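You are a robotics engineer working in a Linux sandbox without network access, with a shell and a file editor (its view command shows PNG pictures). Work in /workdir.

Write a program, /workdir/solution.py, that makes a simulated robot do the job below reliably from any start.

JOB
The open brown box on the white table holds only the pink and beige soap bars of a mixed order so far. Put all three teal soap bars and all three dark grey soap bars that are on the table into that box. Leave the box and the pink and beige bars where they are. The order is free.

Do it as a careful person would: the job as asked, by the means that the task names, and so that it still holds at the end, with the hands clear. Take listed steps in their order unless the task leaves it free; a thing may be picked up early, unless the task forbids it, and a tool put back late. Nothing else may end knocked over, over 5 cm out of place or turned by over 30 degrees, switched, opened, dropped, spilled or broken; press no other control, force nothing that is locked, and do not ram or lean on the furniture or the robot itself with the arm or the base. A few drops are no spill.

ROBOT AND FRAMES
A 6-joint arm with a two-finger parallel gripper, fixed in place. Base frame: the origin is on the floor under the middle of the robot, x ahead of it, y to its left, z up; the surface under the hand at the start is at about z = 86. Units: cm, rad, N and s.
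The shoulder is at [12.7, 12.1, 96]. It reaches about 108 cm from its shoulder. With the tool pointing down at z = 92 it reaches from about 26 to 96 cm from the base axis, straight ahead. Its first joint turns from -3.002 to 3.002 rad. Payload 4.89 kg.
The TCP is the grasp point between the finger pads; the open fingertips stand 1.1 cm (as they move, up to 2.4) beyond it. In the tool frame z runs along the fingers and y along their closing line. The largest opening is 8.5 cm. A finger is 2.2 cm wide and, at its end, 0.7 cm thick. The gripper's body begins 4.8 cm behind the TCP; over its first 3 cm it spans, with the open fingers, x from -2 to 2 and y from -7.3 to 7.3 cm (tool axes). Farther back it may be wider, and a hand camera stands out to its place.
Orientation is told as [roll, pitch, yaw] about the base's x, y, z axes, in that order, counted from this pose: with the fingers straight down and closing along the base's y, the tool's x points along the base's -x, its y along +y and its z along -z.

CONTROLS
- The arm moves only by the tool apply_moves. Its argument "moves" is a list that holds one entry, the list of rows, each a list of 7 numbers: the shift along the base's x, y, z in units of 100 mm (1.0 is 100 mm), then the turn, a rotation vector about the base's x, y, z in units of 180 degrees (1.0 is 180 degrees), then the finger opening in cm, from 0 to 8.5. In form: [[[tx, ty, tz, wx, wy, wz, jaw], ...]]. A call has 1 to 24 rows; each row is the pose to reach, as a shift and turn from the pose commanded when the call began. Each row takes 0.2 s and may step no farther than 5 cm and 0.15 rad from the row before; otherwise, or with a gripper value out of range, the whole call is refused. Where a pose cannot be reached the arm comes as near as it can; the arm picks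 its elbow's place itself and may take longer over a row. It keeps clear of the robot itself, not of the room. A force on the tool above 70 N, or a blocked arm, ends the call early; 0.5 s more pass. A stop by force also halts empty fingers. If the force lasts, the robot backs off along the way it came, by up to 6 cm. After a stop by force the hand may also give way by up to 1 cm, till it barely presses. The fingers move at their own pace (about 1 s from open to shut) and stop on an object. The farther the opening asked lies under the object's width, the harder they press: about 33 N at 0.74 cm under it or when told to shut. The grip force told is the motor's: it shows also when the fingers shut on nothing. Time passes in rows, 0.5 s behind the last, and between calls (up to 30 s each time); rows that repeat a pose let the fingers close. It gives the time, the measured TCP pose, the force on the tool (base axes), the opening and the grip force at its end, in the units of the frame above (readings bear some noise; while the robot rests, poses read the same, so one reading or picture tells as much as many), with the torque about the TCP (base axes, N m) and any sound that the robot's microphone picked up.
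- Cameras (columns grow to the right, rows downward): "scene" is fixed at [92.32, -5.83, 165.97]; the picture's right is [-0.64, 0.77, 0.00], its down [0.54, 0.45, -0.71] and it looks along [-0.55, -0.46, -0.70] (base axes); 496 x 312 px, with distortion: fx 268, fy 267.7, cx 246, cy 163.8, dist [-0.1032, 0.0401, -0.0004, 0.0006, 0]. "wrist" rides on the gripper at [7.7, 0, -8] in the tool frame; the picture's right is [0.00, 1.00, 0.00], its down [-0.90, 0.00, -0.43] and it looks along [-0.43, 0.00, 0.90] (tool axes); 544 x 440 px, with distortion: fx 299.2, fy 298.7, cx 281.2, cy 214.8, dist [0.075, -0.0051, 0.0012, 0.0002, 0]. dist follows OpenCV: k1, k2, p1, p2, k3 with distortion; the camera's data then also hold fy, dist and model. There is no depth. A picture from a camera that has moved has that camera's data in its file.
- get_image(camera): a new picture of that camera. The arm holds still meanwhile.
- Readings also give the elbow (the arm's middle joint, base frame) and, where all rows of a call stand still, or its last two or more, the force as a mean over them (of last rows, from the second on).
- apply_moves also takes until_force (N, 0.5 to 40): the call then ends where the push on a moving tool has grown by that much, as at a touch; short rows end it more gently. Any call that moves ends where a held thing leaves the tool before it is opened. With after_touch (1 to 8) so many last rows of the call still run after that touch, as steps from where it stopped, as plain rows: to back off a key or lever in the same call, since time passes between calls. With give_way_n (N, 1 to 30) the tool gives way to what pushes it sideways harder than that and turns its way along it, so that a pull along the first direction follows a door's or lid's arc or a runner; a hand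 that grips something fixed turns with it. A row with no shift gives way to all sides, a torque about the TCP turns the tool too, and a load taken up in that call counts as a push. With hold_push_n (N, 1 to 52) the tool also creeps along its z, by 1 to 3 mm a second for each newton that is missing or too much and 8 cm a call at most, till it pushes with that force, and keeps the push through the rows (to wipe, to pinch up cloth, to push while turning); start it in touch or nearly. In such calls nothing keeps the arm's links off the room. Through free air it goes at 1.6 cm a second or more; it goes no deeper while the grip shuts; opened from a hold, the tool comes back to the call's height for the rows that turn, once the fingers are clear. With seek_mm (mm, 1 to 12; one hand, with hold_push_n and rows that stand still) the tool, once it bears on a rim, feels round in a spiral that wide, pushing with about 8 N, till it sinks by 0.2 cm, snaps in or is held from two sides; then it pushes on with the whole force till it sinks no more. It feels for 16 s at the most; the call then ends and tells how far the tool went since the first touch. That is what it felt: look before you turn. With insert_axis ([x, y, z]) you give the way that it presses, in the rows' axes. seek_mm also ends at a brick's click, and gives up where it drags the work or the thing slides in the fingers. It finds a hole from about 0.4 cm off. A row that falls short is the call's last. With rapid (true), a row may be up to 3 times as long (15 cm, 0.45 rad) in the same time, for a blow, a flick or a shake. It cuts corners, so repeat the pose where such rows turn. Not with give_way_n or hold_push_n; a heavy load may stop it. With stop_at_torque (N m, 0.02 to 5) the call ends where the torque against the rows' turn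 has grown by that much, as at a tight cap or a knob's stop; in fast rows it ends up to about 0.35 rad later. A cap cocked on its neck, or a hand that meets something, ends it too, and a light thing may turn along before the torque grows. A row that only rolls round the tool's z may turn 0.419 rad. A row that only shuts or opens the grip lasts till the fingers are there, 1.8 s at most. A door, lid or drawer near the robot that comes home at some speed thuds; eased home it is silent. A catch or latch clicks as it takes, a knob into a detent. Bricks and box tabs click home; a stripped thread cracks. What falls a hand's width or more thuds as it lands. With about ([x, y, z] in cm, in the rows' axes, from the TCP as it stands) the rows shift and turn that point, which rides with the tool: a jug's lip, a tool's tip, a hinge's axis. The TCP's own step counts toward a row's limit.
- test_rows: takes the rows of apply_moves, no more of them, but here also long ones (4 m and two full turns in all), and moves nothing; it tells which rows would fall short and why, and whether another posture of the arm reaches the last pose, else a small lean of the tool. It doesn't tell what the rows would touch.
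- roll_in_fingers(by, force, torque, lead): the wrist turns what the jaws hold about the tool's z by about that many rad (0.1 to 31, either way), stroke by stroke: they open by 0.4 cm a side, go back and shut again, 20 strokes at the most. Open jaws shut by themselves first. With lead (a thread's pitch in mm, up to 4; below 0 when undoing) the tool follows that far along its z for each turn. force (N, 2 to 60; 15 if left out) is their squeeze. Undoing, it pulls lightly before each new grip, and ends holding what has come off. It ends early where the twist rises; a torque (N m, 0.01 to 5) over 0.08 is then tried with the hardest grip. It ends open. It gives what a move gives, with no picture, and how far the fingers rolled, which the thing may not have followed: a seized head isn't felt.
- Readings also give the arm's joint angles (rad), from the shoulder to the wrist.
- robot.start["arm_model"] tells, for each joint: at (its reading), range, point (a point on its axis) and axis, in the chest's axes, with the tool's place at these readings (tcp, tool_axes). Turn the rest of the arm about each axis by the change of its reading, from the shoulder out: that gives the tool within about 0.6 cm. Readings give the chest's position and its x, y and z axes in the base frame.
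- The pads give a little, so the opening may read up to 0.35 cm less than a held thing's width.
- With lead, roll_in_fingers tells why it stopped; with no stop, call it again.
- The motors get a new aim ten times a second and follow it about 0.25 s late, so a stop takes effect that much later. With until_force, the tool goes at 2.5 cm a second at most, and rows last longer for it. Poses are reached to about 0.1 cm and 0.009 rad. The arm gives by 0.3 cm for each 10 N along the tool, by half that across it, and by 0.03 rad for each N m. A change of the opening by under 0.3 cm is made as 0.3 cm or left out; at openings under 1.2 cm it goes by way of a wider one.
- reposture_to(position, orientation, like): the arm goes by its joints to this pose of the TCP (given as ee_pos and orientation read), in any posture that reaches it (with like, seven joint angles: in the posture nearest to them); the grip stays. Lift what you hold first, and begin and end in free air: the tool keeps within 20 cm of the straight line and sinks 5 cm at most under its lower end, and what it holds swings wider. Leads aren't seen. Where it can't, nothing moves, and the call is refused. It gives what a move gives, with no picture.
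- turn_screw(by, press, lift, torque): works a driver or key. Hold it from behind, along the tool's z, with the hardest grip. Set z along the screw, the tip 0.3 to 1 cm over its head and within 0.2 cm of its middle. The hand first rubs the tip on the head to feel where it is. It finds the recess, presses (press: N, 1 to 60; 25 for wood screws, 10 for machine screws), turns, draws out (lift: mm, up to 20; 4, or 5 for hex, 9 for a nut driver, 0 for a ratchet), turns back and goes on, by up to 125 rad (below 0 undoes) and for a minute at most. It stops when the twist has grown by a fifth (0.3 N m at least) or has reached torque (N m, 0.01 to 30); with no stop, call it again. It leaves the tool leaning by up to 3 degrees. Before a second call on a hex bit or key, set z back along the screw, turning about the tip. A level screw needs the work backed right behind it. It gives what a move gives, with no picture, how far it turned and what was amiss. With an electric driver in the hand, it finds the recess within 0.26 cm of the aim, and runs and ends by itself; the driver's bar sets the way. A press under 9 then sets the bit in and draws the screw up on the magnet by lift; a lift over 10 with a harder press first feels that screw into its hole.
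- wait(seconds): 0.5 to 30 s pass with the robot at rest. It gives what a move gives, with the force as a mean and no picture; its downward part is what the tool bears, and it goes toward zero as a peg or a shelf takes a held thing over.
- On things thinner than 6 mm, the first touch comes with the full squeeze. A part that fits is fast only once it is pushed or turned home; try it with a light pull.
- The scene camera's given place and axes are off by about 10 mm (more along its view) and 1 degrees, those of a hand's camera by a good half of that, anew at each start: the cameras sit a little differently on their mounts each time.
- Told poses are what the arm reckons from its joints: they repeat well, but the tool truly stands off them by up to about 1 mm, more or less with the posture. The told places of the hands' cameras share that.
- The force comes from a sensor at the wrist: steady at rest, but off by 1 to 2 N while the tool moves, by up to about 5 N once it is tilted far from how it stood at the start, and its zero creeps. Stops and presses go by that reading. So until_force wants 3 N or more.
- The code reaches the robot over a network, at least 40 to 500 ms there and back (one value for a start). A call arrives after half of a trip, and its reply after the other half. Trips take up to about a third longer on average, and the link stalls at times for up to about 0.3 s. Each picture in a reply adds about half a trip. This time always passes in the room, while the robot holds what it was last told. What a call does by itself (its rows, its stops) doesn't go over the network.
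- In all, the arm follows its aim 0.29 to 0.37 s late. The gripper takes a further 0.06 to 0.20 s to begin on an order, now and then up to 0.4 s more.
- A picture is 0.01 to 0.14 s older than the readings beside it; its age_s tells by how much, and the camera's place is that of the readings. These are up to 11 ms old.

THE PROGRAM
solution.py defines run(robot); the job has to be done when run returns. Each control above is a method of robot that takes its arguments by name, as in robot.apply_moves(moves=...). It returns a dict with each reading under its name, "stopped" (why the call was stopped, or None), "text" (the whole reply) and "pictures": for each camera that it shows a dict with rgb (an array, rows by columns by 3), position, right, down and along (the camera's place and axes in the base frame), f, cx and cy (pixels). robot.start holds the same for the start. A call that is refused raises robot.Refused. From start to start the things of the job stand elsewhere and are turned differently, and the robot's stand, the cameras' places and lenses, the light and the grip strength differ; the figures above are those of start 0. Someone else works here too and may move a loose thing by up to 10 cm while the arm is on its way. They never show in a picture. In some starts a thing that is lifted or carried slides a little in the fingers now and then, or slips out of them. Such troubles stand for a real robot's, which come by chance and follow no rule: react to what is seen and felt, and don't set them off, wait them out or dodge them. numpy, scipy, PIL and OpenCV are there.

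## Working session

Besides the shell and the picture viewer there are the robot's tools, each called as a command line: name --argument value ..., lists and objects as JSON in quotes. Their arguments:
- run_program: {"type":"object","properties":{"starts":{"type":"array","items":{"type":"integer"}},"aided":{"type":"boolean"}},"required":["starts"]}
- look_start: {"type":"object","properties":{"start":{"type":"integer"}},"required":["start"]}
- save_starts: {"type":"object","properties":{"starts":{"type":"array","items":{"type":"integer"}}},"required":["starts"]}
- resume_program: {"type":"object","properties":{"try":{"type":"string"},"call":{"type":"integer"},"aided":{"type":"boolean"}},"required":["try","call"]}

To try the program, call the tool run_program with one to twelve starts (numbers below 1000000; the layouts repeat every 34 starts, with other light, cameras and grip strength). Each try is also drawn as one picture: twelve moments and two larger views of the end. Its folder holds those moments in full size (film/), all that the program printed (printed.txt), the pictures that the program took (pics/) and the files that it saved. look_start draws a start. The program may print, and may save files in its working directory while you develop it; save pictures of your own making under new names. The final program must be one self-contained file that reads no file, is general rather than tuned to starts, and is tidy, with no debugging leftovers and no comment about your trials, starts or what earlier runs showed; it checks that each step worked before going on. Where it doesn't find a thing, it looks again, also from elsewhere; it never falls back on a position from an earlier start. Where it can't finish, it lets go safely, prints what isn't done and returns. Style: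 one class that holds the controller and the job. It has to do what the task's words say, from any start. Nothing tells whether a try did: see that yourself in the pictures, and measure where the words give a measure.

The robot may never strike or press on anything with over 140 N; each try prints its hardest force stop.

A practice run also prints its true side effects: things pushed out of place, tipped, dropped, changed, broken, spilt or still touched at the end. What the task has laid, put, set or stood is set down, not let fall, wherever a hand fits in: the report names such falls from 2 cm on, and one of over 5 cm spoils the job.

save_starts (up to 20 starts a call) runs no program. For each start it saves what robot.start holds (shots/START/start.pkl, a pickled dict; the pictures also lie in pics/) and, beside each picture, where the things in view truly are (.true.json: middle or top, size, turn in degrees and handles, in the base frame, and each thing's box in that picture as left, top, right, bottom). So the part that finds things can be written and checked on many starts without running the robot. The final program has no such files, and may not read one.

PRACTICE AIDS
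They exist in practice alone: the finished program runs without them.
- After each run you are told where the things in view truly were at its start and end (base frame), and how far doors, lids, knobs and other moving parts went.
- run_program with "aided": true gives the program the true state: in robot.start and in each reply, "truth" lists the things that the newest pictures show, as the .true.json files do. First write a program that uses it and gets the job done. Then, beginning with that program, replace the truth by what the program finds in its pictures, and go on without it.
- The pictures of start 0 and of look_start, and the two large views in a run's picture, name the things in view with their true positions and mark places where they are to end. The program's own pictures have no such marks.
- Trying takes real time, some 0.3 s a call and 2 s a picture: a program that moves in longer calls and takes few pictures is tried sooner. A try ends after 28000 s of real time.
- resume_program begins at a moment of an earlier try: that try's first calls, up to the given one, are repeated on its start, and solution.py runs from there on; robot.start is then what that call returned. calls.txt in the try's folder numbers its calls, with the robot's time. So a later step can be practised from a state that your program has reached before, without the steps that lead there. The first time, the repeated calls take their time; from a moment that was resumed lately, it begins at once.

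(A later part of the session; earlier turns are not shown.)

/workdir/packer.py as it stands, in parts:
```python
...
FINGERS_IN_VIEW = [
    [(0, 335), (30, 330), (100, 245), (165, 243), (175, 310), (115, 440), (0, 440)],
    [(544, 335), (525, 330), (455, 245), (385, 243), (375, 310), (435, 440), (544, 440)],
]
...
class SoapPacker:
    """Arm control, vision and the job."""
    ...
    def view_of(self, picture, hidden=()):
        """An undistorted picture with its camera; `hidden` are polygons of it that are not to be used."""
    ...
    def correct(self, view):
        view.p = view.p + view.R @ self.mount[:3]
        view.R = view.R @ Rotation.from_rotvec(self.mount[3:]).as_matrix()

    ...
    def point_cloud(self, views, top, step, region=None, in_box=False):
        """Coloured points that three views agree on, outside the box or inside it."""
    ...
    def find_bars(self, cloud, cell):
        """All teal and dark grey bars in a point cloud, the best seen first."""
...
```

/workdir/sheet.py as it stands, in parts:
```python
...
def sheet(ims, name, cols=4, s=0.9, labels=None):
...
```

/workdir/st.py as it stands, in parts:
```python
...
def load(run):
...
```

```bash
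cd /workdir && sed -n 420,700p packer.py
```

```text
        for view in views:
            others = sorted(views, key=lambda other: np.linalg.norm(other.p - view.p)
                            + 15 * np.linalg.norm(other.R[:, 2] - view.R[:, 2]))[1:4]
            view.heights = self.heights_in(view, others, levels)
        points, colours = [], []
        for view in views:
            rays = self.rays(view, np.dstack(np.indices(view.usable.shape, float)[::-1]))
            found = view.p + rays * ((np.nan_to_num(view.heights) - view.p[2]) / np.minimum(rays[..., 2], -0.05))[..., None]
            votes = sum(np.abs(cv2.remap(other.heights, self.project(other, found), None, cv2.INTER_NEAREST,
                                         borderValue=np.nan) - view.heights) < 2.2 * step for other in views)
            good = (votes >= 3) & (view.heights > TABLE - 1)
            points.append(found[good])
            colours.append(cv2.GaussianBlur(view.rgb, (0, 0), 0.7)[good])
        return Record(points=np.vstack(points), rgb=np.vstack(colours))

    def look_from_around(self, centre, yaw, height):
        """Four pictures from a little apart, all looking down on one place."""
        self.jaw, views = OPEN, []
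        R = self.turn(yaw, 0.2) @ DOWN
        for offset in ((-3.0, -4.0, 0), (-2.0, 4.0, 0), (3.0, 3.0, 0), (2.5, -2.5, 0)):
            p = centre + self.turn(yaw) @ offset - R @ CAMERA
            self.travel(*self.within_reach(np.r_[p[:2], height], R))
            views.append(self.look())
        return views

    @staticmethod
    def raster(points, values, corner, cell, shape):
        """Per cell, the mean value of the topmost points; NaN where there are none."""
        ij = np.round((points[:, :2] - corner) / cell).astype(int)
        inside = ((ij >= 0) & (ij < shape[::-1])).all(1)
        index, z, values = ij[inside, 1] * shape[1] + ij[inside, 0], points[inside, 2], values[inside]
        top = np.full(shape[0] * shape[1], -np.inf)
        np.maximum.at(top, index, z)
        upper = z > top[index] - 0.8
        count = np.bincount(index[upper], minlength=top.size)
        total = np.bincount(index[upper], values[upper], top.size)
        return np.where(count > 0, total / np.maximum(count, 1), np.nan).reshape(shape)

    def height_map(self, points, centre, half=17.0, cell=0.15):
        size = int(2 * half / cell)
        z = self.raster(points, points[:, 2], centre[:2] - half, cell, (size, size))
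        missing = np.isnan(z)
        missing |= cv2.blur((~missing).astype(np.float32), (7, 7)) < 0.4
        if missing.all():
            raise self.Setback("the pictures give no heights")
        distance, nearest = ndimage.distance_transform_edt(missing, return_indices=True)
        z = np.where(distance * cell < 2.0, z[tuple(nearest)], TABLE)
        z = np.maximum(ndimage.grey_erosion(cv2.medianBlur(z.astype(np.float32), 5), size=3), TABLE)
        return Record(z=z, corner=centre[:2] - half, cell=cell)

    @staticmethod
    def height_under(ground, points, margin=0.0):
        """The greatest height within `margin` of each point."""
        size = 2 * int(round(margin / ground.cell)) + 1
        if size not in vars(ground).setdefault("widened", {}):
            ground.widened[size] = cv2.dilate(ground.z, cv2.getStructuringElement(cv2.MORPH_ELLIPSE, (size, size)))
        ij = np.clip(np.round((points[..., :2] - ground.corner) / ground.cell).astype(int), 0, len(ground.z) - 1)
        return ground.widened[size][ij[..., 1], ij[..., 0]]

    # ------------------------------------------------------------------ finding things

    @staticmethod
    def best_rectangle(image, cell, half, angles, depth, ring, ring_weight, allowed=None):
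        """Score, middle and angle of the rectangle with most of `image` just inside and least outside."""
        reach = int(np.ceil((np.linalg.norm(half) + ring) / cell))
        y, x = np.mgrid[-reach:reach + 1, -reach:reach + 1] * cell
        image, best = np.nan_to_num(image).astype(np.float32), (-np.inf,)
        for angle in angles:
            c, s = np.cos(angle), np.sin(angle)
            out = np.maximum(np.abs(c * x + s * y) - half[0], np.abs(c * y - s * x) - half[1])
            inner = np.clip(0.5 - out / cell, 0, 1)
            band, around = inner * (out > -depth), (1 - inner) * (out < ring)
            kernel = (band - ring_weight * around) / band.sum()
            score = cv2.filter2D(image, -1, kernel.astype(np.float32), borderType=cv2.BORDER_CONSTANT)
            if allowed is not None:
                score[~allowed] = -np.inf
            _, peak, _, place = cv2.minMaxLoc(score)
            if peak > best[0]:
                best = peak, np.array(place) * cell, angle
        return best

    def find_box(self, views, white, centre, reach):
        """The box's rim as a brown outline at its height, within `reach` of `centre`."""
        def search(centre, reach, cell, angles):
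            size, corner = int(2 * (reach + 20) / cell), centre[:2] - reach - 20
            total = seen = 0
            for view in views:
                light, red, _ = self.shades(cv2.GaussianBlur(view.rgb, (0, 0), 1.0), white)
                brown = np.where(light < 0.42, np.where((red > 0.1) | (light < 0.1), 1.0, 0.0), -1.0)
                to_picture = self.plane_to_picture(view, RIM) @ [[cell, 0, corner[0]], [0, cell, corner[1]], [0, 0, 1]]
                ahead = np.dstack([*np.indices((size, size))[::-1], np.ones((size, size))]) @ to_picture[2] > 1
                value, usable = cv2.split(cv2.warpPerspective(
                    np.dstack([brown * view.usable, view.usable]).astype(np.float32), to_picture, (size, size),
                    flags=cv2.INTER_LINEAR | cv2.WARP_INVERSE_MAP))
                total, seen = total + value * ahead, seen + usable * ahead
            near = np.linalg.norm(np.dstack(np.indices((size, size))) * cell - reach - 20, axis=2) <= reach
            score, place, yaw = self.best_rectangle(total / np.maximum(seen, 1), cell, BOX_RIM, angles, 1.6, 1.5, 1.0, near)
            return Record(p=np.r_[corner + place, 0.0], R=self.turn(yaw), yaw=yaw, score=score)

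        rough = search(centre, reach, 0.5, np.radians(np.arange(0, 180, 4)))
        return search(rough.p, 1.5, 0.1, rough.yaw + np.radians(np.arange(-4, 4.1, 0.5)))

    @staticmethod
    def face_through(points, normal=None, middle=None):
        """Middle and upward normal of the plane that most points lie in."""
        if normal is None:
            picks = points[np.random.default_rng(0).integers(len(points), size=(150, 3))]
            normals = np.cross(picks[:, 1] - picks[:, 0], picks[:, 2] - picks[:, 0])
            normals /= np.maximum(np.linalg.norm(normals, axis=1, keepdims=True), 1e-9)
            sample = points[::len(points) // 1500 + 1]
            support = (np.abs(sample @ normals.T - (picks[:, 0] * normals).sum(1)) < 0.3).sum(0) * (np.abs(normals[:, 2]) > 0.3)
            normal, middle = normals[support.argmax()], picks[support.argmax(), 0]
        for scale in (0.4, 0.3, 0.2, 0.2):
            weight = 1 / (1 + ((points - middle) @ normal / scale) ** 2) ** 2
            middle = weight @ points / weight.sum()
            normal = np.linalg.eigh((points - middle).T * weight @ (points - middle))[1][:, 0]
        return middle, normal * np.sign(normal[2])

    def fit_bar(self, cloud, colour, seed, cell):
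        """Fits a bar's upper face to the points round a seed: first its plane, then its outline."""
        near = np.linalg.norm(cloud.points[:, :2] - seed, axis=1) < 12
        points, rgb = cloud.points[near], cloud.rgb[near]
        value = np.where(points[:, 2] > TABLE + 0.5, self.evidence(rgb, colour), -1.0)
        face = points[(value > 0) & (np.linalg.norm(points[:, :2] - seed, axis=1) < 2.5)]
        if len(face) < 30:
            return None
        middle, normal = self.face_through(face)
        along, angles, size = np.array([1.0, 0, 0]), np.arange(0, 180, 5), int(24 / cell)
        close = np.linalg.norm(np.dstack(np.indices((size, size))) * cell - 12, axis=2) < 4.5
        for _ in range(3):
            across = np.cross(normal, along) / np.linalg.norm(np.cross(normal, along))
            R = np.column_stack([np.cross(across, normal), across, normal])
            local = (points - middle) @ R
            in_face = np.where(np.abs(local[:, 2] + 0.4) < 1.15, value, np.minimum(value, 0) - 0.3)
            image = self.raster(local, in_face, np.array([-12, -12]), cell, (size, size))
            score, place, angle = self.best_rectangle(image, cell, BAR[:2] / 2, np.radians(angles), 9, 0.8, 0.7, close)
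            centre, R = middle + R[:, :2] @ (place - 12), R @ self.turn(angle)
            local = (points - centre) @ R
            top = (np.abs(local) < [4.0, 2.2, 0.8]).all(1) & (value > -1)
            if top.sum() < 30:
                return None
            middle, normal = self.face_through(points[top], normal, middle)
            middle = centre - normal * ((centre - middle) @ normal)
            along, angles = R[:, 0], np.arange(-6, 6.1, 1)
        on_top = (np.abs(local) < [5.2, 2.7, 0.6]).all(1)
        p = middle - normal * (BAR[2] / 2 - 0.05)
        across = np.cross(normal, along) / np.linalg.norm(np.cross(normal, along))
        R = np.column_stack([np.cross(across, normal), across, normal])
        picks = np.random.default_rng(0).permutation(np.flatnonzero(on_top))[:1200]
        return Record(colour=colour, p=p, R=R, score=score, own=np.mean(value[on_top] == 1),
                      skin=(points[picks] - p) @ R, skin_rgb=rgb[picks], tries=0)

    def find_bars(self, cloud, cell):
        """All teal and dark grey bars in a point cloud, the best seen first."""
        bars = []
        if len(cloud.points) < 100:
            return bars
        corner = cloud.points[:, :2].min(0)
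        shape = tuple((np.ptp(cloud.points[:, :2], axis=0)[::-1] / 0.4).astype(int) + 2)
        cells = np.dstack(np.indices(shape)[::-1]) * 0.4 + corner
        for colour in ORDER:
            own = (self.evidence(cloud.rgb, colour) == 1) & (cloud.points[:, 2] > TABLE + 0.9)
            cover = np.nan_to_num(self.raster(cloud.points, own.astype(float), corner, 0.4, shape))
            for _ in range(14):
                density = cv2.GaussianBlur(cover, (0, 0), 4.0, borderType=cv2.BORDER_CONSTANT)
                if density.max() < 0.22:
                    break
                seed = cells.reshape(-1, 2)[density.argmax()]
                cover[np.linalg.norm(cells - seed, axis=2) < 2.5] = 0
                bar = self.fit_bar(cloud, colour, seed, cell)
                if bar and bar.score > 0.4 and bar.own > 0.3 and bar.p[2] > TABLE + 0.6:
                    cover[(np.abs((cells - bar.p[:2]) @ bar.R[:2, :2]) < BAR[:2] / 2 + 0.3).all(2)] = 0
                    bars.append(bar)
        bars.sort(key=lambda bar: -bar.score)
        return [bar for k, bar in enumerate(bars) if all(np.linalg.norm(bar.p - better.p) > 3.5 or bar.colour != better.colour
                                                         for better in bars[:k])]

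    def match_bar(self, view, bar, p, R, ranges):
        """Looks for a bar's print near a pose, over `ranges` of shifts along and a pitch about its axes."""
        def tones(rgb):
            root = np.sqrt(rgb + 4)
            root = root - root.mean(-2, keepdims=True)
            return root / np.maximum(np.sqrt((root ** 2).sum((-2, -1), keepdims=True)), 1e-6)

        distance = np.linalg.norm(p - view.p)
        image = cv2.GaussianBlur(view.rgb, (0, 0), 0.16 * view.K[0, 0] / distance)
        skin, expected = bar.skin[:700], tones(bar.skin_rgb[:700].astype(np.float32))

        def likeness(moves):
            turns = Rotation.from_rotvec(np.outer(moves[:, 3], [0, 1, 0])).as_matrix()
            points = (skin @ turns.transpose(0, 2, 1) + moves[:, None, :3]) @ R.T + p
            seen = cv2.remap(image, self.project(view, points), None, cv2.INTER_LINEAR, borderMode=cv2.BORDER_REPLICATE)
            return (tones(seen) * expected).sum((1, 2))

        steps = np.array([0.3, 0.3, 0.3, 0.08])
        moves = np.array(list(itertools.product(*[np.arange(-r, r + 1e-6, s) for r, s in zip(ranges, steps)])))
        best = moves[np.concatenate([likeness(part) for part in np.array_split(moves, len(moves) // 500 + 1)]).argmax()]
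        fit = minimize(lambda move: 0.01 * ((move / (steps * 4)) ** 2).sum() - likeness(move[None])[0], best,
                       method="Nelder-Mead", options={"initial_simplex": np.vstack([best, best + np.diag(steps / 2)]),
                                                      "xatol": 0.01, "fatol": 1e-3})
        return Record(p=p + R @ fit.x[:3], R=R @ self.turn(pitch=fit.x[3]), move=fit.x, likeness=likeness(fit.x[None])[0])

    def bearings_of_work(self):
        """The span of directions in which the fixed camera shows the box and the teal bars."""
        view = self.view_of(self.robot.get_image(camera="scene")["pictures"]["scene"])
        white, places = self.table_colour([view]), [self.p]
        box = self.find_box([view], white, self.home.p, 65)
        if box.score > 0.5:
            places = [box.p]
        teal = cv2.erode((self.shades(view.rgb, white)[1] < -0.2).astype(np.uint8), np.ones((3, 3))) > 0
        teal &= self.shades(view.rgb, white)[2] < 0.03
        rays = self.rays(view, np.argwhere(teal)[:, ::-1].astype(float))
        spots = view.p + rays * ((TABLE + 3 - view.p[2]) / np.minimum(rays[:, 2:], -0.01))
        spots = spots[np.abs(np.linalg.norm(spots[:, :2], axis=1) - 62) < 42]
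        places.append(np.median(spots, axis=0) if len(spots) > 20 else self.p)
        bearings = [self.bearing(place) for place in places]
        return min(bearings), max(bearings)

    def survey(self, extra=0.0):
        """Sweeps the hand camera over the table, far out and near, and finds the box and the bars."""
        self.jaw, views = OPEN, []
        low, high = self.span[0] - 0.2 - extra, self.span[1] + 0.25 + extra
        way = 1 if abs(self.bearing(self.p) - low) < abs(self.bearing(self.p) - high) else -1
        side = np.sign(self.wrap(self.lean_and_yaw(self.R)[1] - self.bearing(self.p))) or 1
        for radius, lean in ((68.0, 0.17), (48.0, -0.12)):
            for bearing in np.linspace(low, high, int((high - low) * radius / 10) + 2)[::way]:
                outward = np.array([np.cos(bearing), np.sin(bearing), 0.0])
                R = self.turn(bearing + side * np.pi / 2, 0.2, -side * lean) @ DOWN
                p = self.home.points[0] + radius * outward + 6 * side * np.cross(UP, outward)
                self.travel(*self.within_reach(np.r_[p[:2], RIM + 20], R))
                views.append(self.look())
            way, side = -way, -side
        if self.mount is None:
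            self.white = self.table_colour(views)
            self.calibrate(views)
        box = self.find_box(views, self.white, np.mean([view.p for view in views], axis=0), 55)
        if box.score < 0.6:
            raise self.Setback("the box is not seen")
        self.box = box
        bars = self.find_bars(self.point_cloud(views, TABLE + 9, 0.35), 0.3)
        self.on_table = [bar for bar in bars if self.box_gap(bar.p) > 0]

    def inspect_box(self):
        """Measures the box and what lies in it. Returns the bars that have come into view since last time."""
        yaw = self.box.yaw + np.pi / 2
        yaw += np.pi * (abs(self.wrap(yaw - self.bearing(self.box.p))) > np.pi / 2)
        views = self.look_from_around(self.box.p - 1.5 * self.turn(yaw)[:, 0], yaw, RIM + 13)
        box = self.find_box(views, self.white, self.box.p, 12)
        if box.score < 0.6:
            raise self.Setback("the box is not where it was")
        self.box = box
        cloud = self.point_cloud(views, RIM + 1, 0.25, self.box_body(BOX_MOUTH, BOX_FLOOR), in_box=True)
        light, red, blue = self.shades(cloud.rgb, self.white)
        wall_colour = (light < 0.07) | (red > 0.1) & (np.abs(blue) < 0.08) & (light < 0.25)
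        keep = (self.box_gap(cloud.points, inside=True) > 1.0) & (cloud.points[:, 2] < RIM - 0.5) & ~wall_colour
        cloud = Record(points=cloud.points[keep], rgb=cloud.rgb[keep])
        before, bars = self.pile, self.find_bars(cloud, 0.15)
        self.pile = self.height_map((cloud.points - box.p) @ box.R, np.zeros(3))
        self.pile.box, self.pile.bars = box, bars + (before.bars if before else [])
        return [bar for bar in bars if before is None
                or all(np.linalg.norm(bar.p - old.p) > 1.3 or bar.colour != old.colour for old in before.bars)]

    def measure_bar(self, wanted):
        """Looks at a bar from close by. Returns it with a height map of what lies round it."""
        centre = wanted.p
        for _ in range(3):
            away = (centre - self.box.p) * [1, 1, 0]
            gap = self.box_gap(np.r_[centre[:2], RIM - 1])
            spot = centre + away / np.linalg.norm(away) * np.clip(8 - gap, 0, 6)
            side = np.sign(self.wrap(self.lean_and_yaw(self.R)[1] - self.bearing(self.p))) or 1
            views = self.look_from_around(spot, self.bearing(centre) + side * np.pi / 2, TRAVEL_HEIGHT)
            region = self.block(*[(c - 17, c + 17) for c in centre[:2]], (TABLE, TABLE + 6), 6.0)
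            cloud = self.point_cloud(views, TABLE + 11, 0.2, region)
            others = [bar for bar in self.on_table if bar is not wanted]
            bars = [bar for bar in self.find_bars(cloud, 0.15) if bar.colour == wanted.colour
                    and all(np.linalg.norm(bar.p - other.p) > 2.5 for other in others)]
            if not bars:
                break
            bar = min(bars, key=lambda bar: np.linalg.norm(bar.p - centre))
            wanted.p = bar.p
            if np.linalg.norm(bar.p - centre) < 4:
```

```bash
cd /workdir && sed -n 700,975p packer.py
```

```text
            if np.linalg.norm(bar.p - centre) < 4:
                local = (cloud.points - bar.p) @ bar.R
                own = (np.abs(local[:, :2]) < BAR[:2] / 2 + 0.55).all(1) & (local[:, 2] > -0.8)
                ground = self.height_map(cloud.points[~own], bar.p)
                cells = np.dstack(np.indices(ground.z.shape)[::-1]) * ground.cell + ground.corner - bar.p[:2]
                middle = -(cells @ bar.R[:2, 2]) / bar.R[2, 2]
                under = (np.abs(np.dstack([cells, middle]) @ bar.R[:, :2]) < BAR[:2] / 2 + 0.45).all(2)
                bottom = np.maximum(bar.p[2] + middle - BAR[2] / 2 / bar.R[2, 2], TABLE)
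                ground.z = np.where(under, np.minimum(ground.z, bottom), ground.z).astype(np.float32)
                return bar, ground
            centre = bar.p
        self.on_table = [bar for bar in self.on_table if bar is not wanted]
        raise self.Setback(f"a {wanted.colour} bar is not where it was")

    # ------------------------------------------------------------------ planning

    def free_places(self):
        """Places in the box (along, across) for a bar lying crosswise, with the height it would rest at."""
        places, sole = [], self.block((-2.7, 2.7), (-5.0, 5.0), (0, 0), 0.3)
        for along, across in itertools.product(np.arange(-8, 9) * STACK_OFFSET / 7, np.arange(-2, 2.1, 0.5)):
            under = self.height_under(self.pile, sole + [along, across, 0])
            height = np.percentile(under, 93)
            bearing = sole[under > height - 0.55, :2]
            footing = min(np.percentile(bearing, 95, axis=0).min(), -np.percentile(bearing, 5, axis=0).max())
            cost = height - TABLE + 2 * np.clip(1.5 - footing, 0, 2.5) + 0.35 * abs(abs(along) - STACK_OFFSET) + 0.1 * abs(across)
            places.append(Record(p=np.array([along, across, height + BAR[2] / 2]), cost=cost))
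        return sorted(places, key=lambda place: place.cost)

    def ways_to_lay(self, grip_p, grip_R, places, tilts=(0.0,), flips=(1, -1)):
        """Tool poses that lay a bar, held at this pose in the tool frame, on those places; the best first."""
        box, ways = self.pile.box, []
        fingers = self.finger_points(BAR[1] + 1.0)
        solid = np.vstack([self.body_points(), self.bar_points() @ grip_R.T + grip_p])
        spots, costs = np.array([place.p for place in places]), np.array([place.cost for place in places])
        for flip, tilt in itertools.product(flips, tilts):
            R = self.turn(flip * np.pi / 2, tilt) @ grip_R.T
            p = spots + UP * 5 * abs(np.sin(tilt)) - R @ grip_p
            tips = p[:, None] + fingers @ R.T
            pressed = np.maximum(self.height_under(self.pile, tips, 0.3) - tips[..., 2] - 0.25, 0).max(1)
            p, R = p @ box.R.T + box.p, box.R @ R
            gap = self.box_gap(p[:, None] + solid @ R.T, inside=True).min(1)
            cost = costs + 2.5 * np.maximum(1.2 - gap, 0) + 15 * np.maximum(0.4 - gap, 0) + 4 * pressed + 8 * abs(tilt)
            ways += [Record(p=p[k], R=R, gap=gap[k], cost=cost[k]) for k in range(len(places))]
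        return sorted(ways, key=lambda way: way.cost)

    def grasps_for(self, bar, ground):
        """Tool poses for gripping a bar across its width, the roomiest first."""
        grasps, body, places = [], self.body_points(), self.free_places()
        places = [place for place in places if place.p[0] == places[0].p[0]]
        shifts, depth = np.arange(-3, 3.1, 0.5), self.tip_reach(BAR[1])
        for pitch, shift in itertools.product(np.arange(-0.6, 0.61, 0.15), shifts):
            in_bar = self.turn(pitch=pitch) @ DOWN
            offset = np.array([shift, 0, 0.2 - BAR[2] / 2 + 1.1 * abs(np.sin(pitch))]) - in_bar[:, 2] * depth
            laying = self.ways_to_lay(-offset @ in_bar, in_bar.T, places, flips=(1,))[0].cost - places[0].cost
            for flip, roll in itertools.product((0, np.pi), (0, -0.1, 0.1)):
                frame = bar.R @ self.turn(flip, 0, roll)
                p, R = bar.p + frame @ offset + frame[:, 2] * 3 * abs(roll), frame @ in_bar
                hand = np.vstack([body, self.finger_points(OPEN)]) @ R.T + p
                gap = self.box_gap(hand - np.array([0, 3, 6, 10])[:, None, None] * R[:, 2]).min()
                if gap < 0.5 or R[2, 2] > -0.7:
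                    continue
                wrist = abs(self.wrap(self.lean_and_yaw(R)[1] - self.bearing(p)))
                base = (0.5 * laying + 0.05 * abs(shift) + 0.03 * shift ** 2 + 0.9 * abs(pitch) + 5 * abs(roll)
                        + 0.5 * max(2.5 - gap, 0) + 0.08 * wrist)
                for left, right in itertools.product((0.4, 0.75, 1.15), repeat=2):
                    opening, at = BAR[1] + left + right, p + R[:, 1] * (left - right) / 2
                    points = np.vstack([self.finger_points(opening), body]) @ R.T + at
                    lifts = [max((self.height_under(ground, points, m) + 0.1 - points[:, 2]).max(), 0) for m in (0, 0.3, 0.6)]
                    shut = self.finger_points(BAR[1]) @ R.T + p
                    lift = max(lifts[0], TABLE + 0.2 - shut[:, 2].min()) / -R[2, 2]
                    bite = 0.85 - lift - 6 * abs(roll) * 0.5
                    if bite > 0.15:
                        cost = (base + 3 * lift + 1.2 * min(lifts[1], 1) + 0.5 * min(lifts[2], 1)
                                + sum(0.9 * (1.15 - side) ** 2 for side in (left, right)) + 0.3 * abs(left - right))
                        grasps.append(Record(p=at - R[:, 2] * lift, R=R, opening=opening, bite=bite, cost=cost, gap=gap))
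        return sorted(grasps, key=lambda grasp: grasp.cost)

    def clears_box(self, poses, points):
        """Whether these points of the hand, and the arm's links, pass the box on a path."""
        for p, R in poses:
            angles = self.inverse(p, R, bend=0.2)
            if angles is None or self.box_gap(points @ R.T + p).min() < 0.3:
                return False
            joints = self.forward(angles)[2]
            links = np.vstack([np.linspace(a, b, 6) for a, b in zip(joints[2:-1], joints[3:])])
            if self.box_gap(links).min() < 7:
                return False
        return True

    def plan_grasp(self, bar, ground, failed):
        """The best grasp that the arm can get to, unlike those that failed before."""
        refused = []
        for grasp in self.grasps_for(bar, ground):
            if any(np.linalg.norm(grasp.p - old.p) < 0.7 and np.trace(grasp.R.T @ old.R) > 2.99 for old in failed):
                continue
            if any(np.allclose(grasp.R, old.R) and np.linalg.norm(grasp.p - old.p) < 1.5 for old in refused):
                continue
            refused.append(grasp)
            if self.inverse(grasp.p, grasp.R) is None:
                continue
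            hand = np.vstack([self.body_points(), self.finger_points(grasp.opening),
                              (self.bar_points() * 0.9 @ bar.R.T + bar.p - grasp.p) @ grasp.R])
            for back in (6.0, 11.0):
                grasp.hover = grasp.p - back * grasp.R[:, 2]
                try:
                    goals = self.route(grasp.hover, grasp.R) + [(grasp.p, grasp.R)]
                except self.Setback:
                    continue
                if self.clears_box(self.path(goals[-2:], 3.0, goals[-3] if len(goals) > 2 else None), hand) \
                        and self.allowed(self.path(goals)):
                    return grasp
        return None

    def plan_laying(self, failed=()):
        ways = self.ways_to_lay(self.held.p, self.held.R, self.free_places(), (0, -0.1, 0.1, -0.22, 0.22))
        for way in ways[:400]:
            if any(np.linalg.norm(way.p - old.p) < 0.9 for old in failed):
                continue
            wrist = abs(self.wrap(self.lean_and_yaw(way.R)[1] - self.bearing(way.p)))
            twins = [twin for twin in ways[:400] if twin.cost < way.cost + 0.3
                     and abs(self.wrap(self.lean_and_yaw(twin.R)[1] - self.bearing(twin.p))) < wrist - 1]
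            for choice in twins[:1] + [way]:
                if self.inverse(choice.p, choice.R) is not None:
                    return choice
        raise self.Setback("no place in the box can be reached")

    # ------------------------------------------------------------------ the job

    def still_there(self, bar):
        found = self.match_bar(self.look(), bar, bar.p, bar.R, (0.6, 0.6, 0, 0))
        return found.likeness > 0.4 and np.linalg.norm(found.move[:2]) < 0.7

    def pick_up(self, wanted):
        """Measures a bar, grips it and lifts it clear of its neighbours."""
        bar, ground = self.measure_bar(wanted)
        grasp = self.plan_grasp(bar, ground, wanted.failed)
        if grasp is None:
            raise self.Setback(f"the fingers have no room at a {bar.colour} bar")
        self.jaw = grasp.opening
        if not self.travel(grasp.hover, grasp.R):
            wanted.failed.append(grasp)
            raise self.Setback("the arm does not get over the bar")
        self.way_out = grasp.hover, grasp.R
        if not self.still_there(bar):
            raise self.Setback(f"a {bar.colour} bar has been moved")
        self.feel_to(grasp.p, grasp.R)
        if not self.still_there(bar):
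            raise self.Setback(f"a {bar.colour} bar has been moved")
        if (grasp.p - self.p) @ grasp.R[:, 2] > max(grasp.bite - 0.45, 0.2):
            wanted.failed.append(grasp)
            raise self.Setback("a finger has come down on something")
        self.set_jaw(GRIP)
        if not self.gripping():
            wanted.failed.append(grasp)
            self.set_jaw(grasp.opening)
            raise self.Setback("the fingers have missed the bar")
        R = self.R.T @ bar.R
        R = R @ self.turn(np.pi * (R[1, 1] < 0))
        self.held = Record(bar=bar, flipped=(self.R.T @ bar.R)[1, 1] < 0, source=grasp,
                           p=(bar.p - self.p) @ self.R * [1, 0, 1], R=DOWN @ self.turn(pitch=np.arctan2(R[2, 0], -R[0, 0])))
        self.on_table = [other for other in self.on_table if other is not wanted]
        self.follow(self.path([self.way_out], step=1.5))
        self.way_out = None

    def check_in_hand(self, view):
        """Finds how the bar now sits between the fingers."""
        held = self.held
        flip = self.turn(np.pi * held.flipped)
        bar = Record(skin=held.bar.skin @ flip, skin_rgb=held.bar.skin_rgb)
        found = self.match_bar(view, bar, self.p + self.R @ held.p, self.R @ held.R, (2.7, 0, 1.2, 0.48))
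        if found.likeness > 0.4:
            held.p, held.R = (found.p - self.p) @ self.R, self.R.T @ found.R

    def check_box(self, view):
        """Finds the box again, past the held bar; what lies in it goes along if it has been moved."""
        view.usable &= ~self.outline(view, (self.bar_points() @ self.held.R.T + self.held.p) @ self.R.T + self.p, 8)
        box = self.find_box([view], self.white, self.box.p, 12)
        if box.score < 0.3:
            return False
        box.yaw = self.box.yaw + self.wrap(2 * (box.yaw - self.box.yaw)) / 2
        box.R = self.turn(box.yaw)
        if np.linalg.norm(box.p - self.box.p) > 0.6 or abs(box.yaw - self.box.yaw) > 0.05:
            for bar in self.pile.bars:
                bar.p = box.R @ self.box.R.T @ (bar.p - self.box.p) + box.p
            self.box = self.pile.box = box
        return True

    def lay_in_box(self):
        """Carries the held bar to the box and sets it down there by touch."""
        failed = []
        for attempt in range(4):
            way = self.plan_laying(failed)
            yaw = self.lean_and_yaw(way.R)[1]
            lookout = self.box.p - 3.0 * self.turn(yaw)[:, 0] + UP * (RIM + 11)
            self.travel(*self.within_reach(lookout, self.turn(yaw, 0.15) @ DOWN))
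            view = self.look(hidden=[[(0, 300), (150, 225), (400, 225), (544, 300), (544, 440), (0, 440)]])
            self.check_in_hand(view)
            self.check_box(view)
            way = self.plan_laying(failed)
            above = np.r_[way.p[:2], TRAVEL_HEIGHT - 1], way.R
            self.travel(*above)
            self.way_out = above
            self.follow(self.path([(np.r_[way.p[:2], max(way.p[2] + 2, RIM + 3)], way.R)]))
            self.feel_to(way.p + UP * 1.0, way.R, gentle=0) and self.feel_to(way.p - UP * 2.5, way.R, gentle=3.5)
            if abs(self.p[2] - way.p[2]) < 0.9 + 0.4 * attempt:
                self.let_go()
                return
            failed.append(way)
            self.back_out()
        raise self.Setback("the bar finds no rest in the box")

    def let_go(self):
        self.held = None
        self.set_jaw(BAR[1] + 1.0)
        self.back_out()

    def back_out(self):
        """Leaves the box or the heap by the way the hand came in."""
        if self.way_out is not None:
            self.follow(self.path([self.way_out], step=2.5))
            self.way_out = None

    def recover(self):
        """Empties the hand safely: a bar that is still held goes back to where it lay."""
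        if self.held is not None and not self.gripping():
            self.held = None
        self.back_out()
        if self.held is not None:
            bar, grasp = self.held.bar, self.held.source
            self.travel(grasp.hover, grasp.R)
            self.way_out = grasp.hover, grasp.R
            self.feel_to(grasp.p - UP * 1.5, grasp.R, gentle=3.0)
            self.let_go()

    def pack(self, wanted):
        self.pick_up(wanted)
        self.unchecked = True
        self.lay_in_box()

    def missing(self):
        return {colour: count - self.packed[colour] for colour, count in ORDER.items() if self.packed[colour] < count}

    def run(self):
        self.way_out, self.unchecked, surveys = None, True, 0
        self.span = self.bearings_of_work()
        for _ in range(30):
            try:
                self.recover()
                if self.box is not None and self.unchecked:
                    for bar in self.inspect_box():
                        self.packed[bar.colour] += 1
                    self.unchecked = False
                if not self.missing():
                    break
                if not self.on_table:
                    if surveys == 4:
                        break
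                    surveys += 1
                    self.survey(0.1 * (surveys - 1))
                    for bar in self.on_table:
                        bar.failed = []
                    continue
                wanted = min(self.on_table, key=lambda bar: 3 * bar.tries - bar.p[2])
                wanted.tries += 1
                self.pack(wanted)
            except self.Setback as setback:
                print(f"Looking again: {setback}.")
        self.recover()
        print("Not done:", self.missing()) if self.missing() else print("Done.")


def run(robot):
    SoapPacker(robot).run()
```

View /workdir/runs/007_start4/film.png

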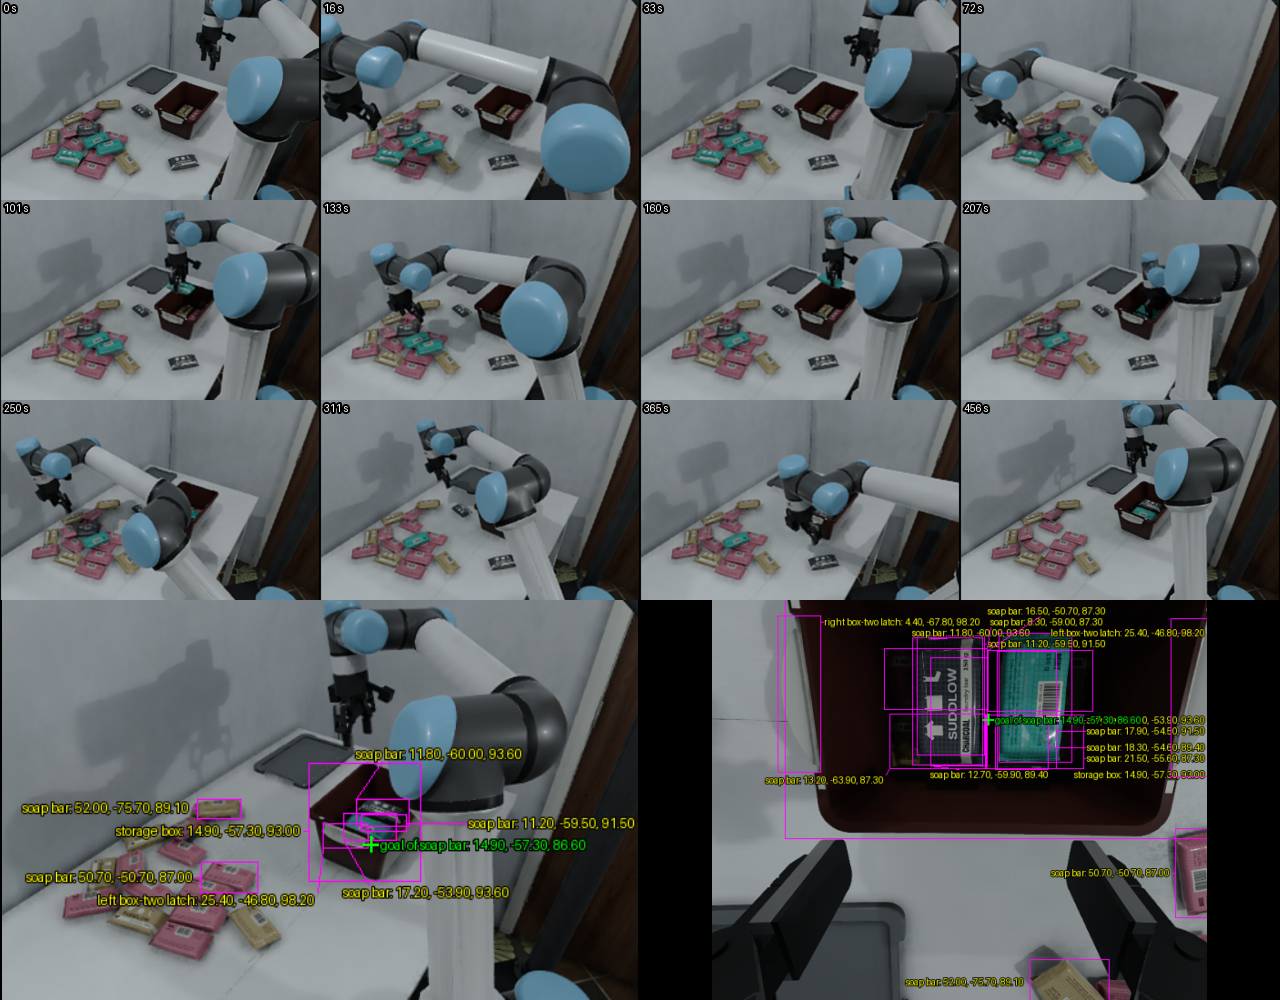

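```bash
cd /workdir && ls runs/007_start4/pics | wc -l && ls runs/007_start4/pics | head -20 && python3 -c "
import pickle
L=pickle.load(open('runs/007_start4/log.pkl','rb'))
for i in (1,2,3,95,96,97,98,99,100,101,102):
    n,kw,r=L['calls'][i]
    print(i+1,n, type(r), list(r.get('pictures',{}).keys()) if isinstance(r,dict) else '', )
print(L['calls'][97][2]['text'])
print(L['calls'][97][2].keys())
print(L['calls'][96][2].keys())
print(L['calls'][96][2]['pictures']['wrist'].keys())
"; cat sheet.py; ls -la runs/007_start4
```

```text
202
000_scene.json
000_scene.png
000_wrist.json
000_wrist.png
001_scene.json
001_scene.png
003_wrist.json
003_wrist.png
005_wrist.json
005_wrist.png
008_wrist.json
008_wrist.png
010_wrist.json
010_wrist.png
012_wrist.json
012_wrist.png
015_wrist.json
015_wrist.png
017_wrist.json
017_wrist.png
2 apply_moves <class 'dict'> []
3 get_image <class 'dict'> ['wrist']
4 apply_moves <class 'dict'> []
96 apply_moves <class 'dict'> []
97 get_image <class 'dict'> ['wrist']
98 apply_moves <class 'dict'> []
99 get_image <class 'dict'> ['wrist']
100 apply_moves <class 'dict'> []
101 apply_moves <class 'dict'> []
102 apply_moves <class 'dict'> []
103 get_image <class 'dict'> ['wrist']
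time_s: 151.5
ee_pos: [50.32, -43.93, 90.63]
orientation: [-0.016, 0.291, 0.204]
force: [0.1, 0.1, 1.9]
ft_torque: [0.02, 0.0, 0.0]
width: 8.51
gripper_force: 0.2
joint angles: [-0.894, 0.497, 0.0, 1.56, 1.937, 1.838, -1.084]
elbow: [19.21, -15.39, 133.4]
joints allow a turn about the tool's z of: [4.014, -1.92]
chest position: [0.02, -0.0, 95.99]
chest axes: [[1.0, 0.0, 0.0], [0.0, 1.0, 0.0], [0.0, 0.0, 1.0]]
stopped in row 18: the force on the tool changed by as much as was asked; the commanded pose now lies on the row's line, as far along as the tool got
dict_keys(['stopped', 'text', 'time_s', 'ee_pos', 'orientation', 'force', 'ft_torque', 'width', 'gripper_force', 'joint angles', 'elbow', "joints allow a turn about the tool's z of", 'chest position', 'chest axes', 'stopped in row 18', 'truth', 'pictures'])
dict_keys(['stopped', 'text', 'taken', 'truth', 'pictures'])
dict_keys(['position', 'right', 'down', 'along', 'f', 'cx', 'cy', 'fy', 'dist', 'model', 'age_s', 'rgb'])
import cv2, pickle, numpy as np, sys
def sheet(ims, name, cols=4, s=0.9, labels=None):
    out=[]
    for k,im in enumerate(ims):
        im=cv2.resize(im,None,fx=s,fy=s,interpolation=cv2.INTER_AREA if s<1 else cv2.INTER_CUBIC)
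        if labels: cv2.putText(im,str(labels[k]),(5,20),0,0.6,(0,255,255),2)
        out.append(im)
    H=max(i.shape[0] for i in out); W=max(i.shape[1] for i in out)
    out=[cv2.copyMakeBorder(i,0,H-i.shape[0],0,W-i.shape[1],cv2.BORDER_CONSTANT) for i in out]
    while len(out)%cols: out.append(out[0]*0)
    cv2.imwrite(name,np.vstack([np.hstack(out[k:k+cols]) for k in range(0,len(out),cols)]))
if __name__=='__main__':
    L=pickle.load(open(sys.argv[1]+'/log.pkl','rb'))['log']
    sheet([l['pic']['rgb'][...,::-1].copy() for l in L],'tmp/a.png',7,0.52,[f"{k} {l['tag']}" for k,l in enumerate(L)])
total 72400
drwxr-xr-x 4 agent agent     4096 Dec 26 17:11 .
drwxr-xr-x 9 agent agent     4096 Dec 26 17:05 ..
-rw-r--r-- 1 agent agent     6079 Jan  1  1970 calls.txt
drwxr-xr-x 2 agent agent     4096 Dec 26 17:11 film
-rw-r--r-- 1 agent agent  1344435 Jan  1  1970 film.png
-rw-r--r-- 1 agent agent 72683827 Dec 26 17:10 log.pkl
drwxr-xr-x 2 agent agent    12288 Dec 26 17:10 pics
-rw-r--r-- 1 agent agent     8541 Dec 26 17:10 printed.txt
-rw-r--r-- 1 agent agent    56477 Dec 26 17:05 solution.py
```

```bash
cd /workdir && df -h . | tail -1 && python3 -c "
import pickle, numpy as np
from sheet import sheet
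L=pickle.load(open('runs/007_start4/log.pkl','rb'))
ids=[62,64,69,97,99,103,110,142,144,158,163,256]
ims=[L['calls'][i-1][2]['pictures']['wrist']['rgb'][...,::-1].copy() for i in ids]
sheet(ims,'tmp/a.png',4,0.9,ids)
for i in (97,99,103,110,117,131,142,144):
    r=L['calls'][i-1][2]
    print(i,[ (t.get('name'),t.get('middle'),t.get('turn', t.get('turn_deg'))) for t in r['truth'] if 'soap' in t.get('name','') and t['middle'][2]>88.3][:8])
print(L['calls'][96][2]['truth'][0])
"
```

```text
/dev/vda        252G  1.7G   80G   3% /
97 []
99 []Traceback (most recent call last):
  File "<string>", line 10, in <module>
    print(i,[ (t.get('name'),t.get('middle'),t.get('turn', t.get('turn_deg'))) for t in r['truth'] if 'soap' in t.get('name','') and t['middle'][2]>88.3][:8])
                                                                                                                                     ~^^^^^^^^^^
KeyError: 'middle'
```

View /workdir/tmp/a.png

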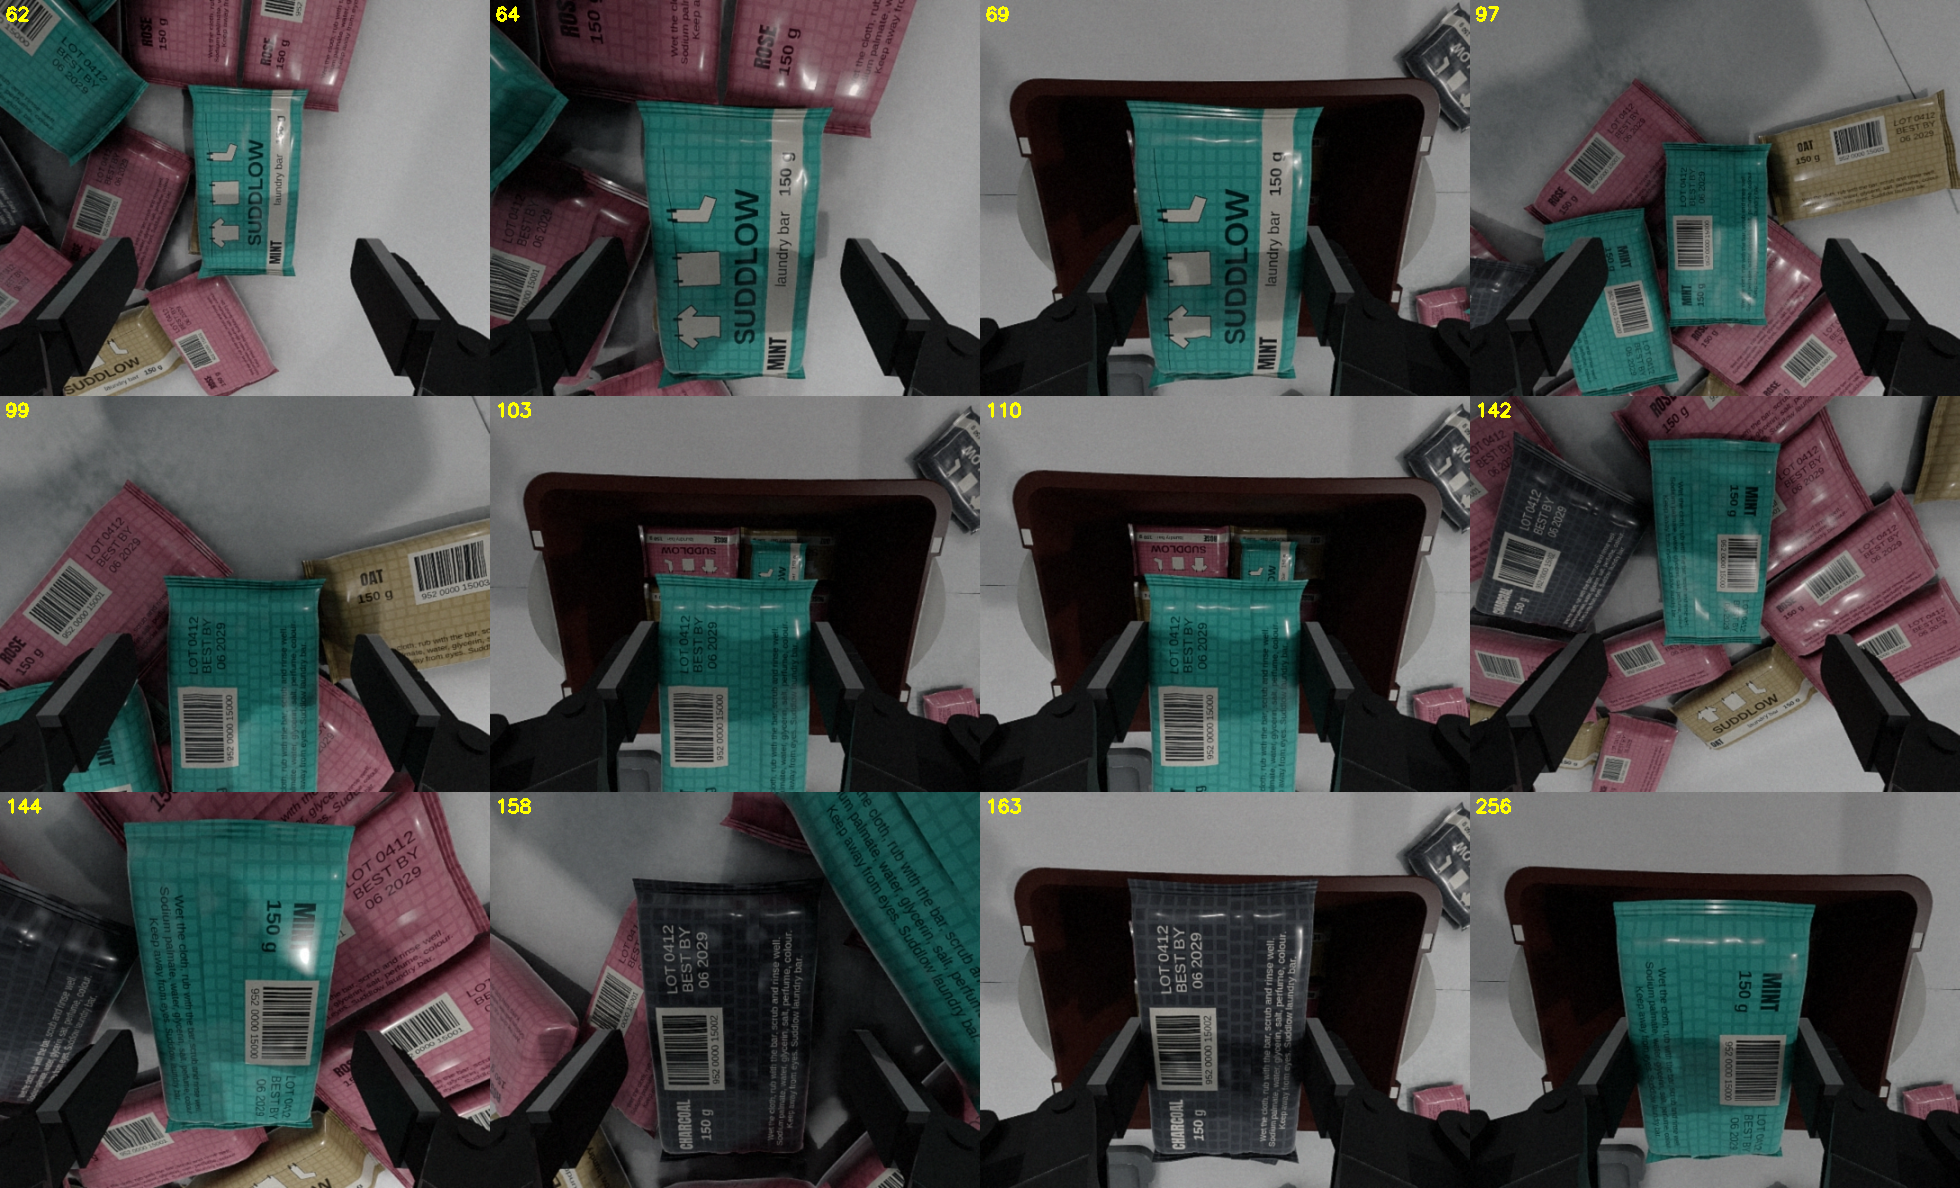

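```bash
cd /workdir && cat > off.py <<'EOF'
import pickle, numpy as np, cv2, importlib, sys
from types import SimpleNamespace as Record
import packer
from packer import *
from sheet import sheet
class Fake:
    Refused = Exception
    def __init__(s, start): s.start = start
def load(run):
    L = pickle.load(open(f'runs/{run}/log.pkl', 'rb'))
    s = SoapPacker(Fake(L['start'])); s.mount, s.white = L['mount'], L['white']
    def view(i, hidden=FINGERS_IN_VIEW):
        v = s.view_of(L['calls'][i-1][2]['pictures']['wrist'], hidden); s.correct(v); return v
    def state(i):
        for k in range(i-1, -1, -1):
            r = L['calls'][k][2]
            if isinstance(r, dict) and 'ee_pos' in r: s.state = r; return r
    def pics(i, n):
        ids = [k+1 for k in range(i) if L['calls'][k][0] == 'get_image' and 'wrist' in L['calls'][k][2]['pictures']]
        return ids[-n:]
    return L, s, view, state, pics
EOF
cat > t3.py <<'EOF'
from off import *
L,s,view,state,pics=load('007_start4')
print(L['calls'][96][2]['truth'])
print(L['calls'][102][2]['truth'][:3])
ims=[]
for sc in L['scans']:
    if sc['n']==4 and not sc['k'] and sc['call'] in (59,92,139,153,185,216,247):
        s.box=sc['box']; vs=[view(i) for i in pics(sc['call'],4)]
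        c=s.point_cloud(vs,*sc['a'],**sc['k'])
        b=s.find_bars(c,0.15)[0]
        loc=(c.points-b.p)@b.R
        m=(np.abs(loc)<[6,3.2,1.6]).all(1)
        print(sc['call'],b.colour,'x prof',[round(float(np.median(loc[m&(np.abs(loc[:,1])<1.5)&(np.abs(np.abs(loc[:,0])-x)<0.25),2])),2) for x in (0,1,2,3,4,4.5,5,5.5)],
              'y prof',[round(float(np.median(loc[m&(np.abs(loc[:,0])<3)&(np.abs(np.abs(loc[:,1])-x)<0.2),2])),2) for x in (0,1,2,2.4,2.8,3.0)])
EOF
python3 t3.py
```

```text
[]
[{'name': 'soap bar', 'centre': [35.4, -69.6, 87.0], 'size': [11.5, 6.1, 2.1], 'yaw': -60.0, 'tilt': 0, 'foot_top_z': [86.0, 88.1]}, {'name': 'storage box', 'centre': [14.9, -57.3, 93.0], 'size': [28.7, 21.1, 14.0], 'yaw': -135.0, 'tilt': 0, 'foot_top_z': [86.0, 100.0]}, {'name': 'soap bar', 'centre': [23.8, -31.4, 87.0], 'size': [11.5, 6.1, 2.1], 'yaw': -179.0, 'tilt': 0, 'foot_top_z': [86.0, 88.1]}]
59 teal x prof [0.97, 0.97, 0.98, 0.99, 1.0, 0.9, 0.51, 0.23] y prof [0.97, 0.97, 1.0, 1.0, 0.62, 0.59]
92 teal x prof [0.98, 0.99, 0.99, 0.99, 0.99, 0.95, 0.41, 0.41] y prof [0.99, 0.98, 0.98, 0.96, 0.39, 0.34]
139 teal x prof [0.99, 0.99, 1.0, 1.0, 1.0, 0.8, 0.4, 0.2] y prof [1.0, 0.99, 0.99, 0.99, 0.59, 0.39]
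153 teal x prof [1.0, 1.0, 1.0, 1.0, 1.0, 0.8, 0.39, 0.19] y prof [1.0, 1.0, 1.0, 1.0, 0.6, -0.4]
185 dark grey x prof [1.0, 1.0, 1.01, 1.0, 1.0, 0.82, 0.39, 0.02] y prof [1.0, 1.0, 1.0, 0.81, 0.41, 0.41]
216 dark grey x prof [1.12, 1.11, 0.97, 0.94, 0.94, 0.88, 0.32, -0.08] y prof [1.12, 1.09, 0.97, 0.88, 0.78, 0.59]
247 teal x prof [1.0, 1.0, 1.0, 1.0, 1.0, 0.81, 0.4, 0.2] y prof [1.0, 1.0, 1.0, 1.0, 0.61, 0.4]
```

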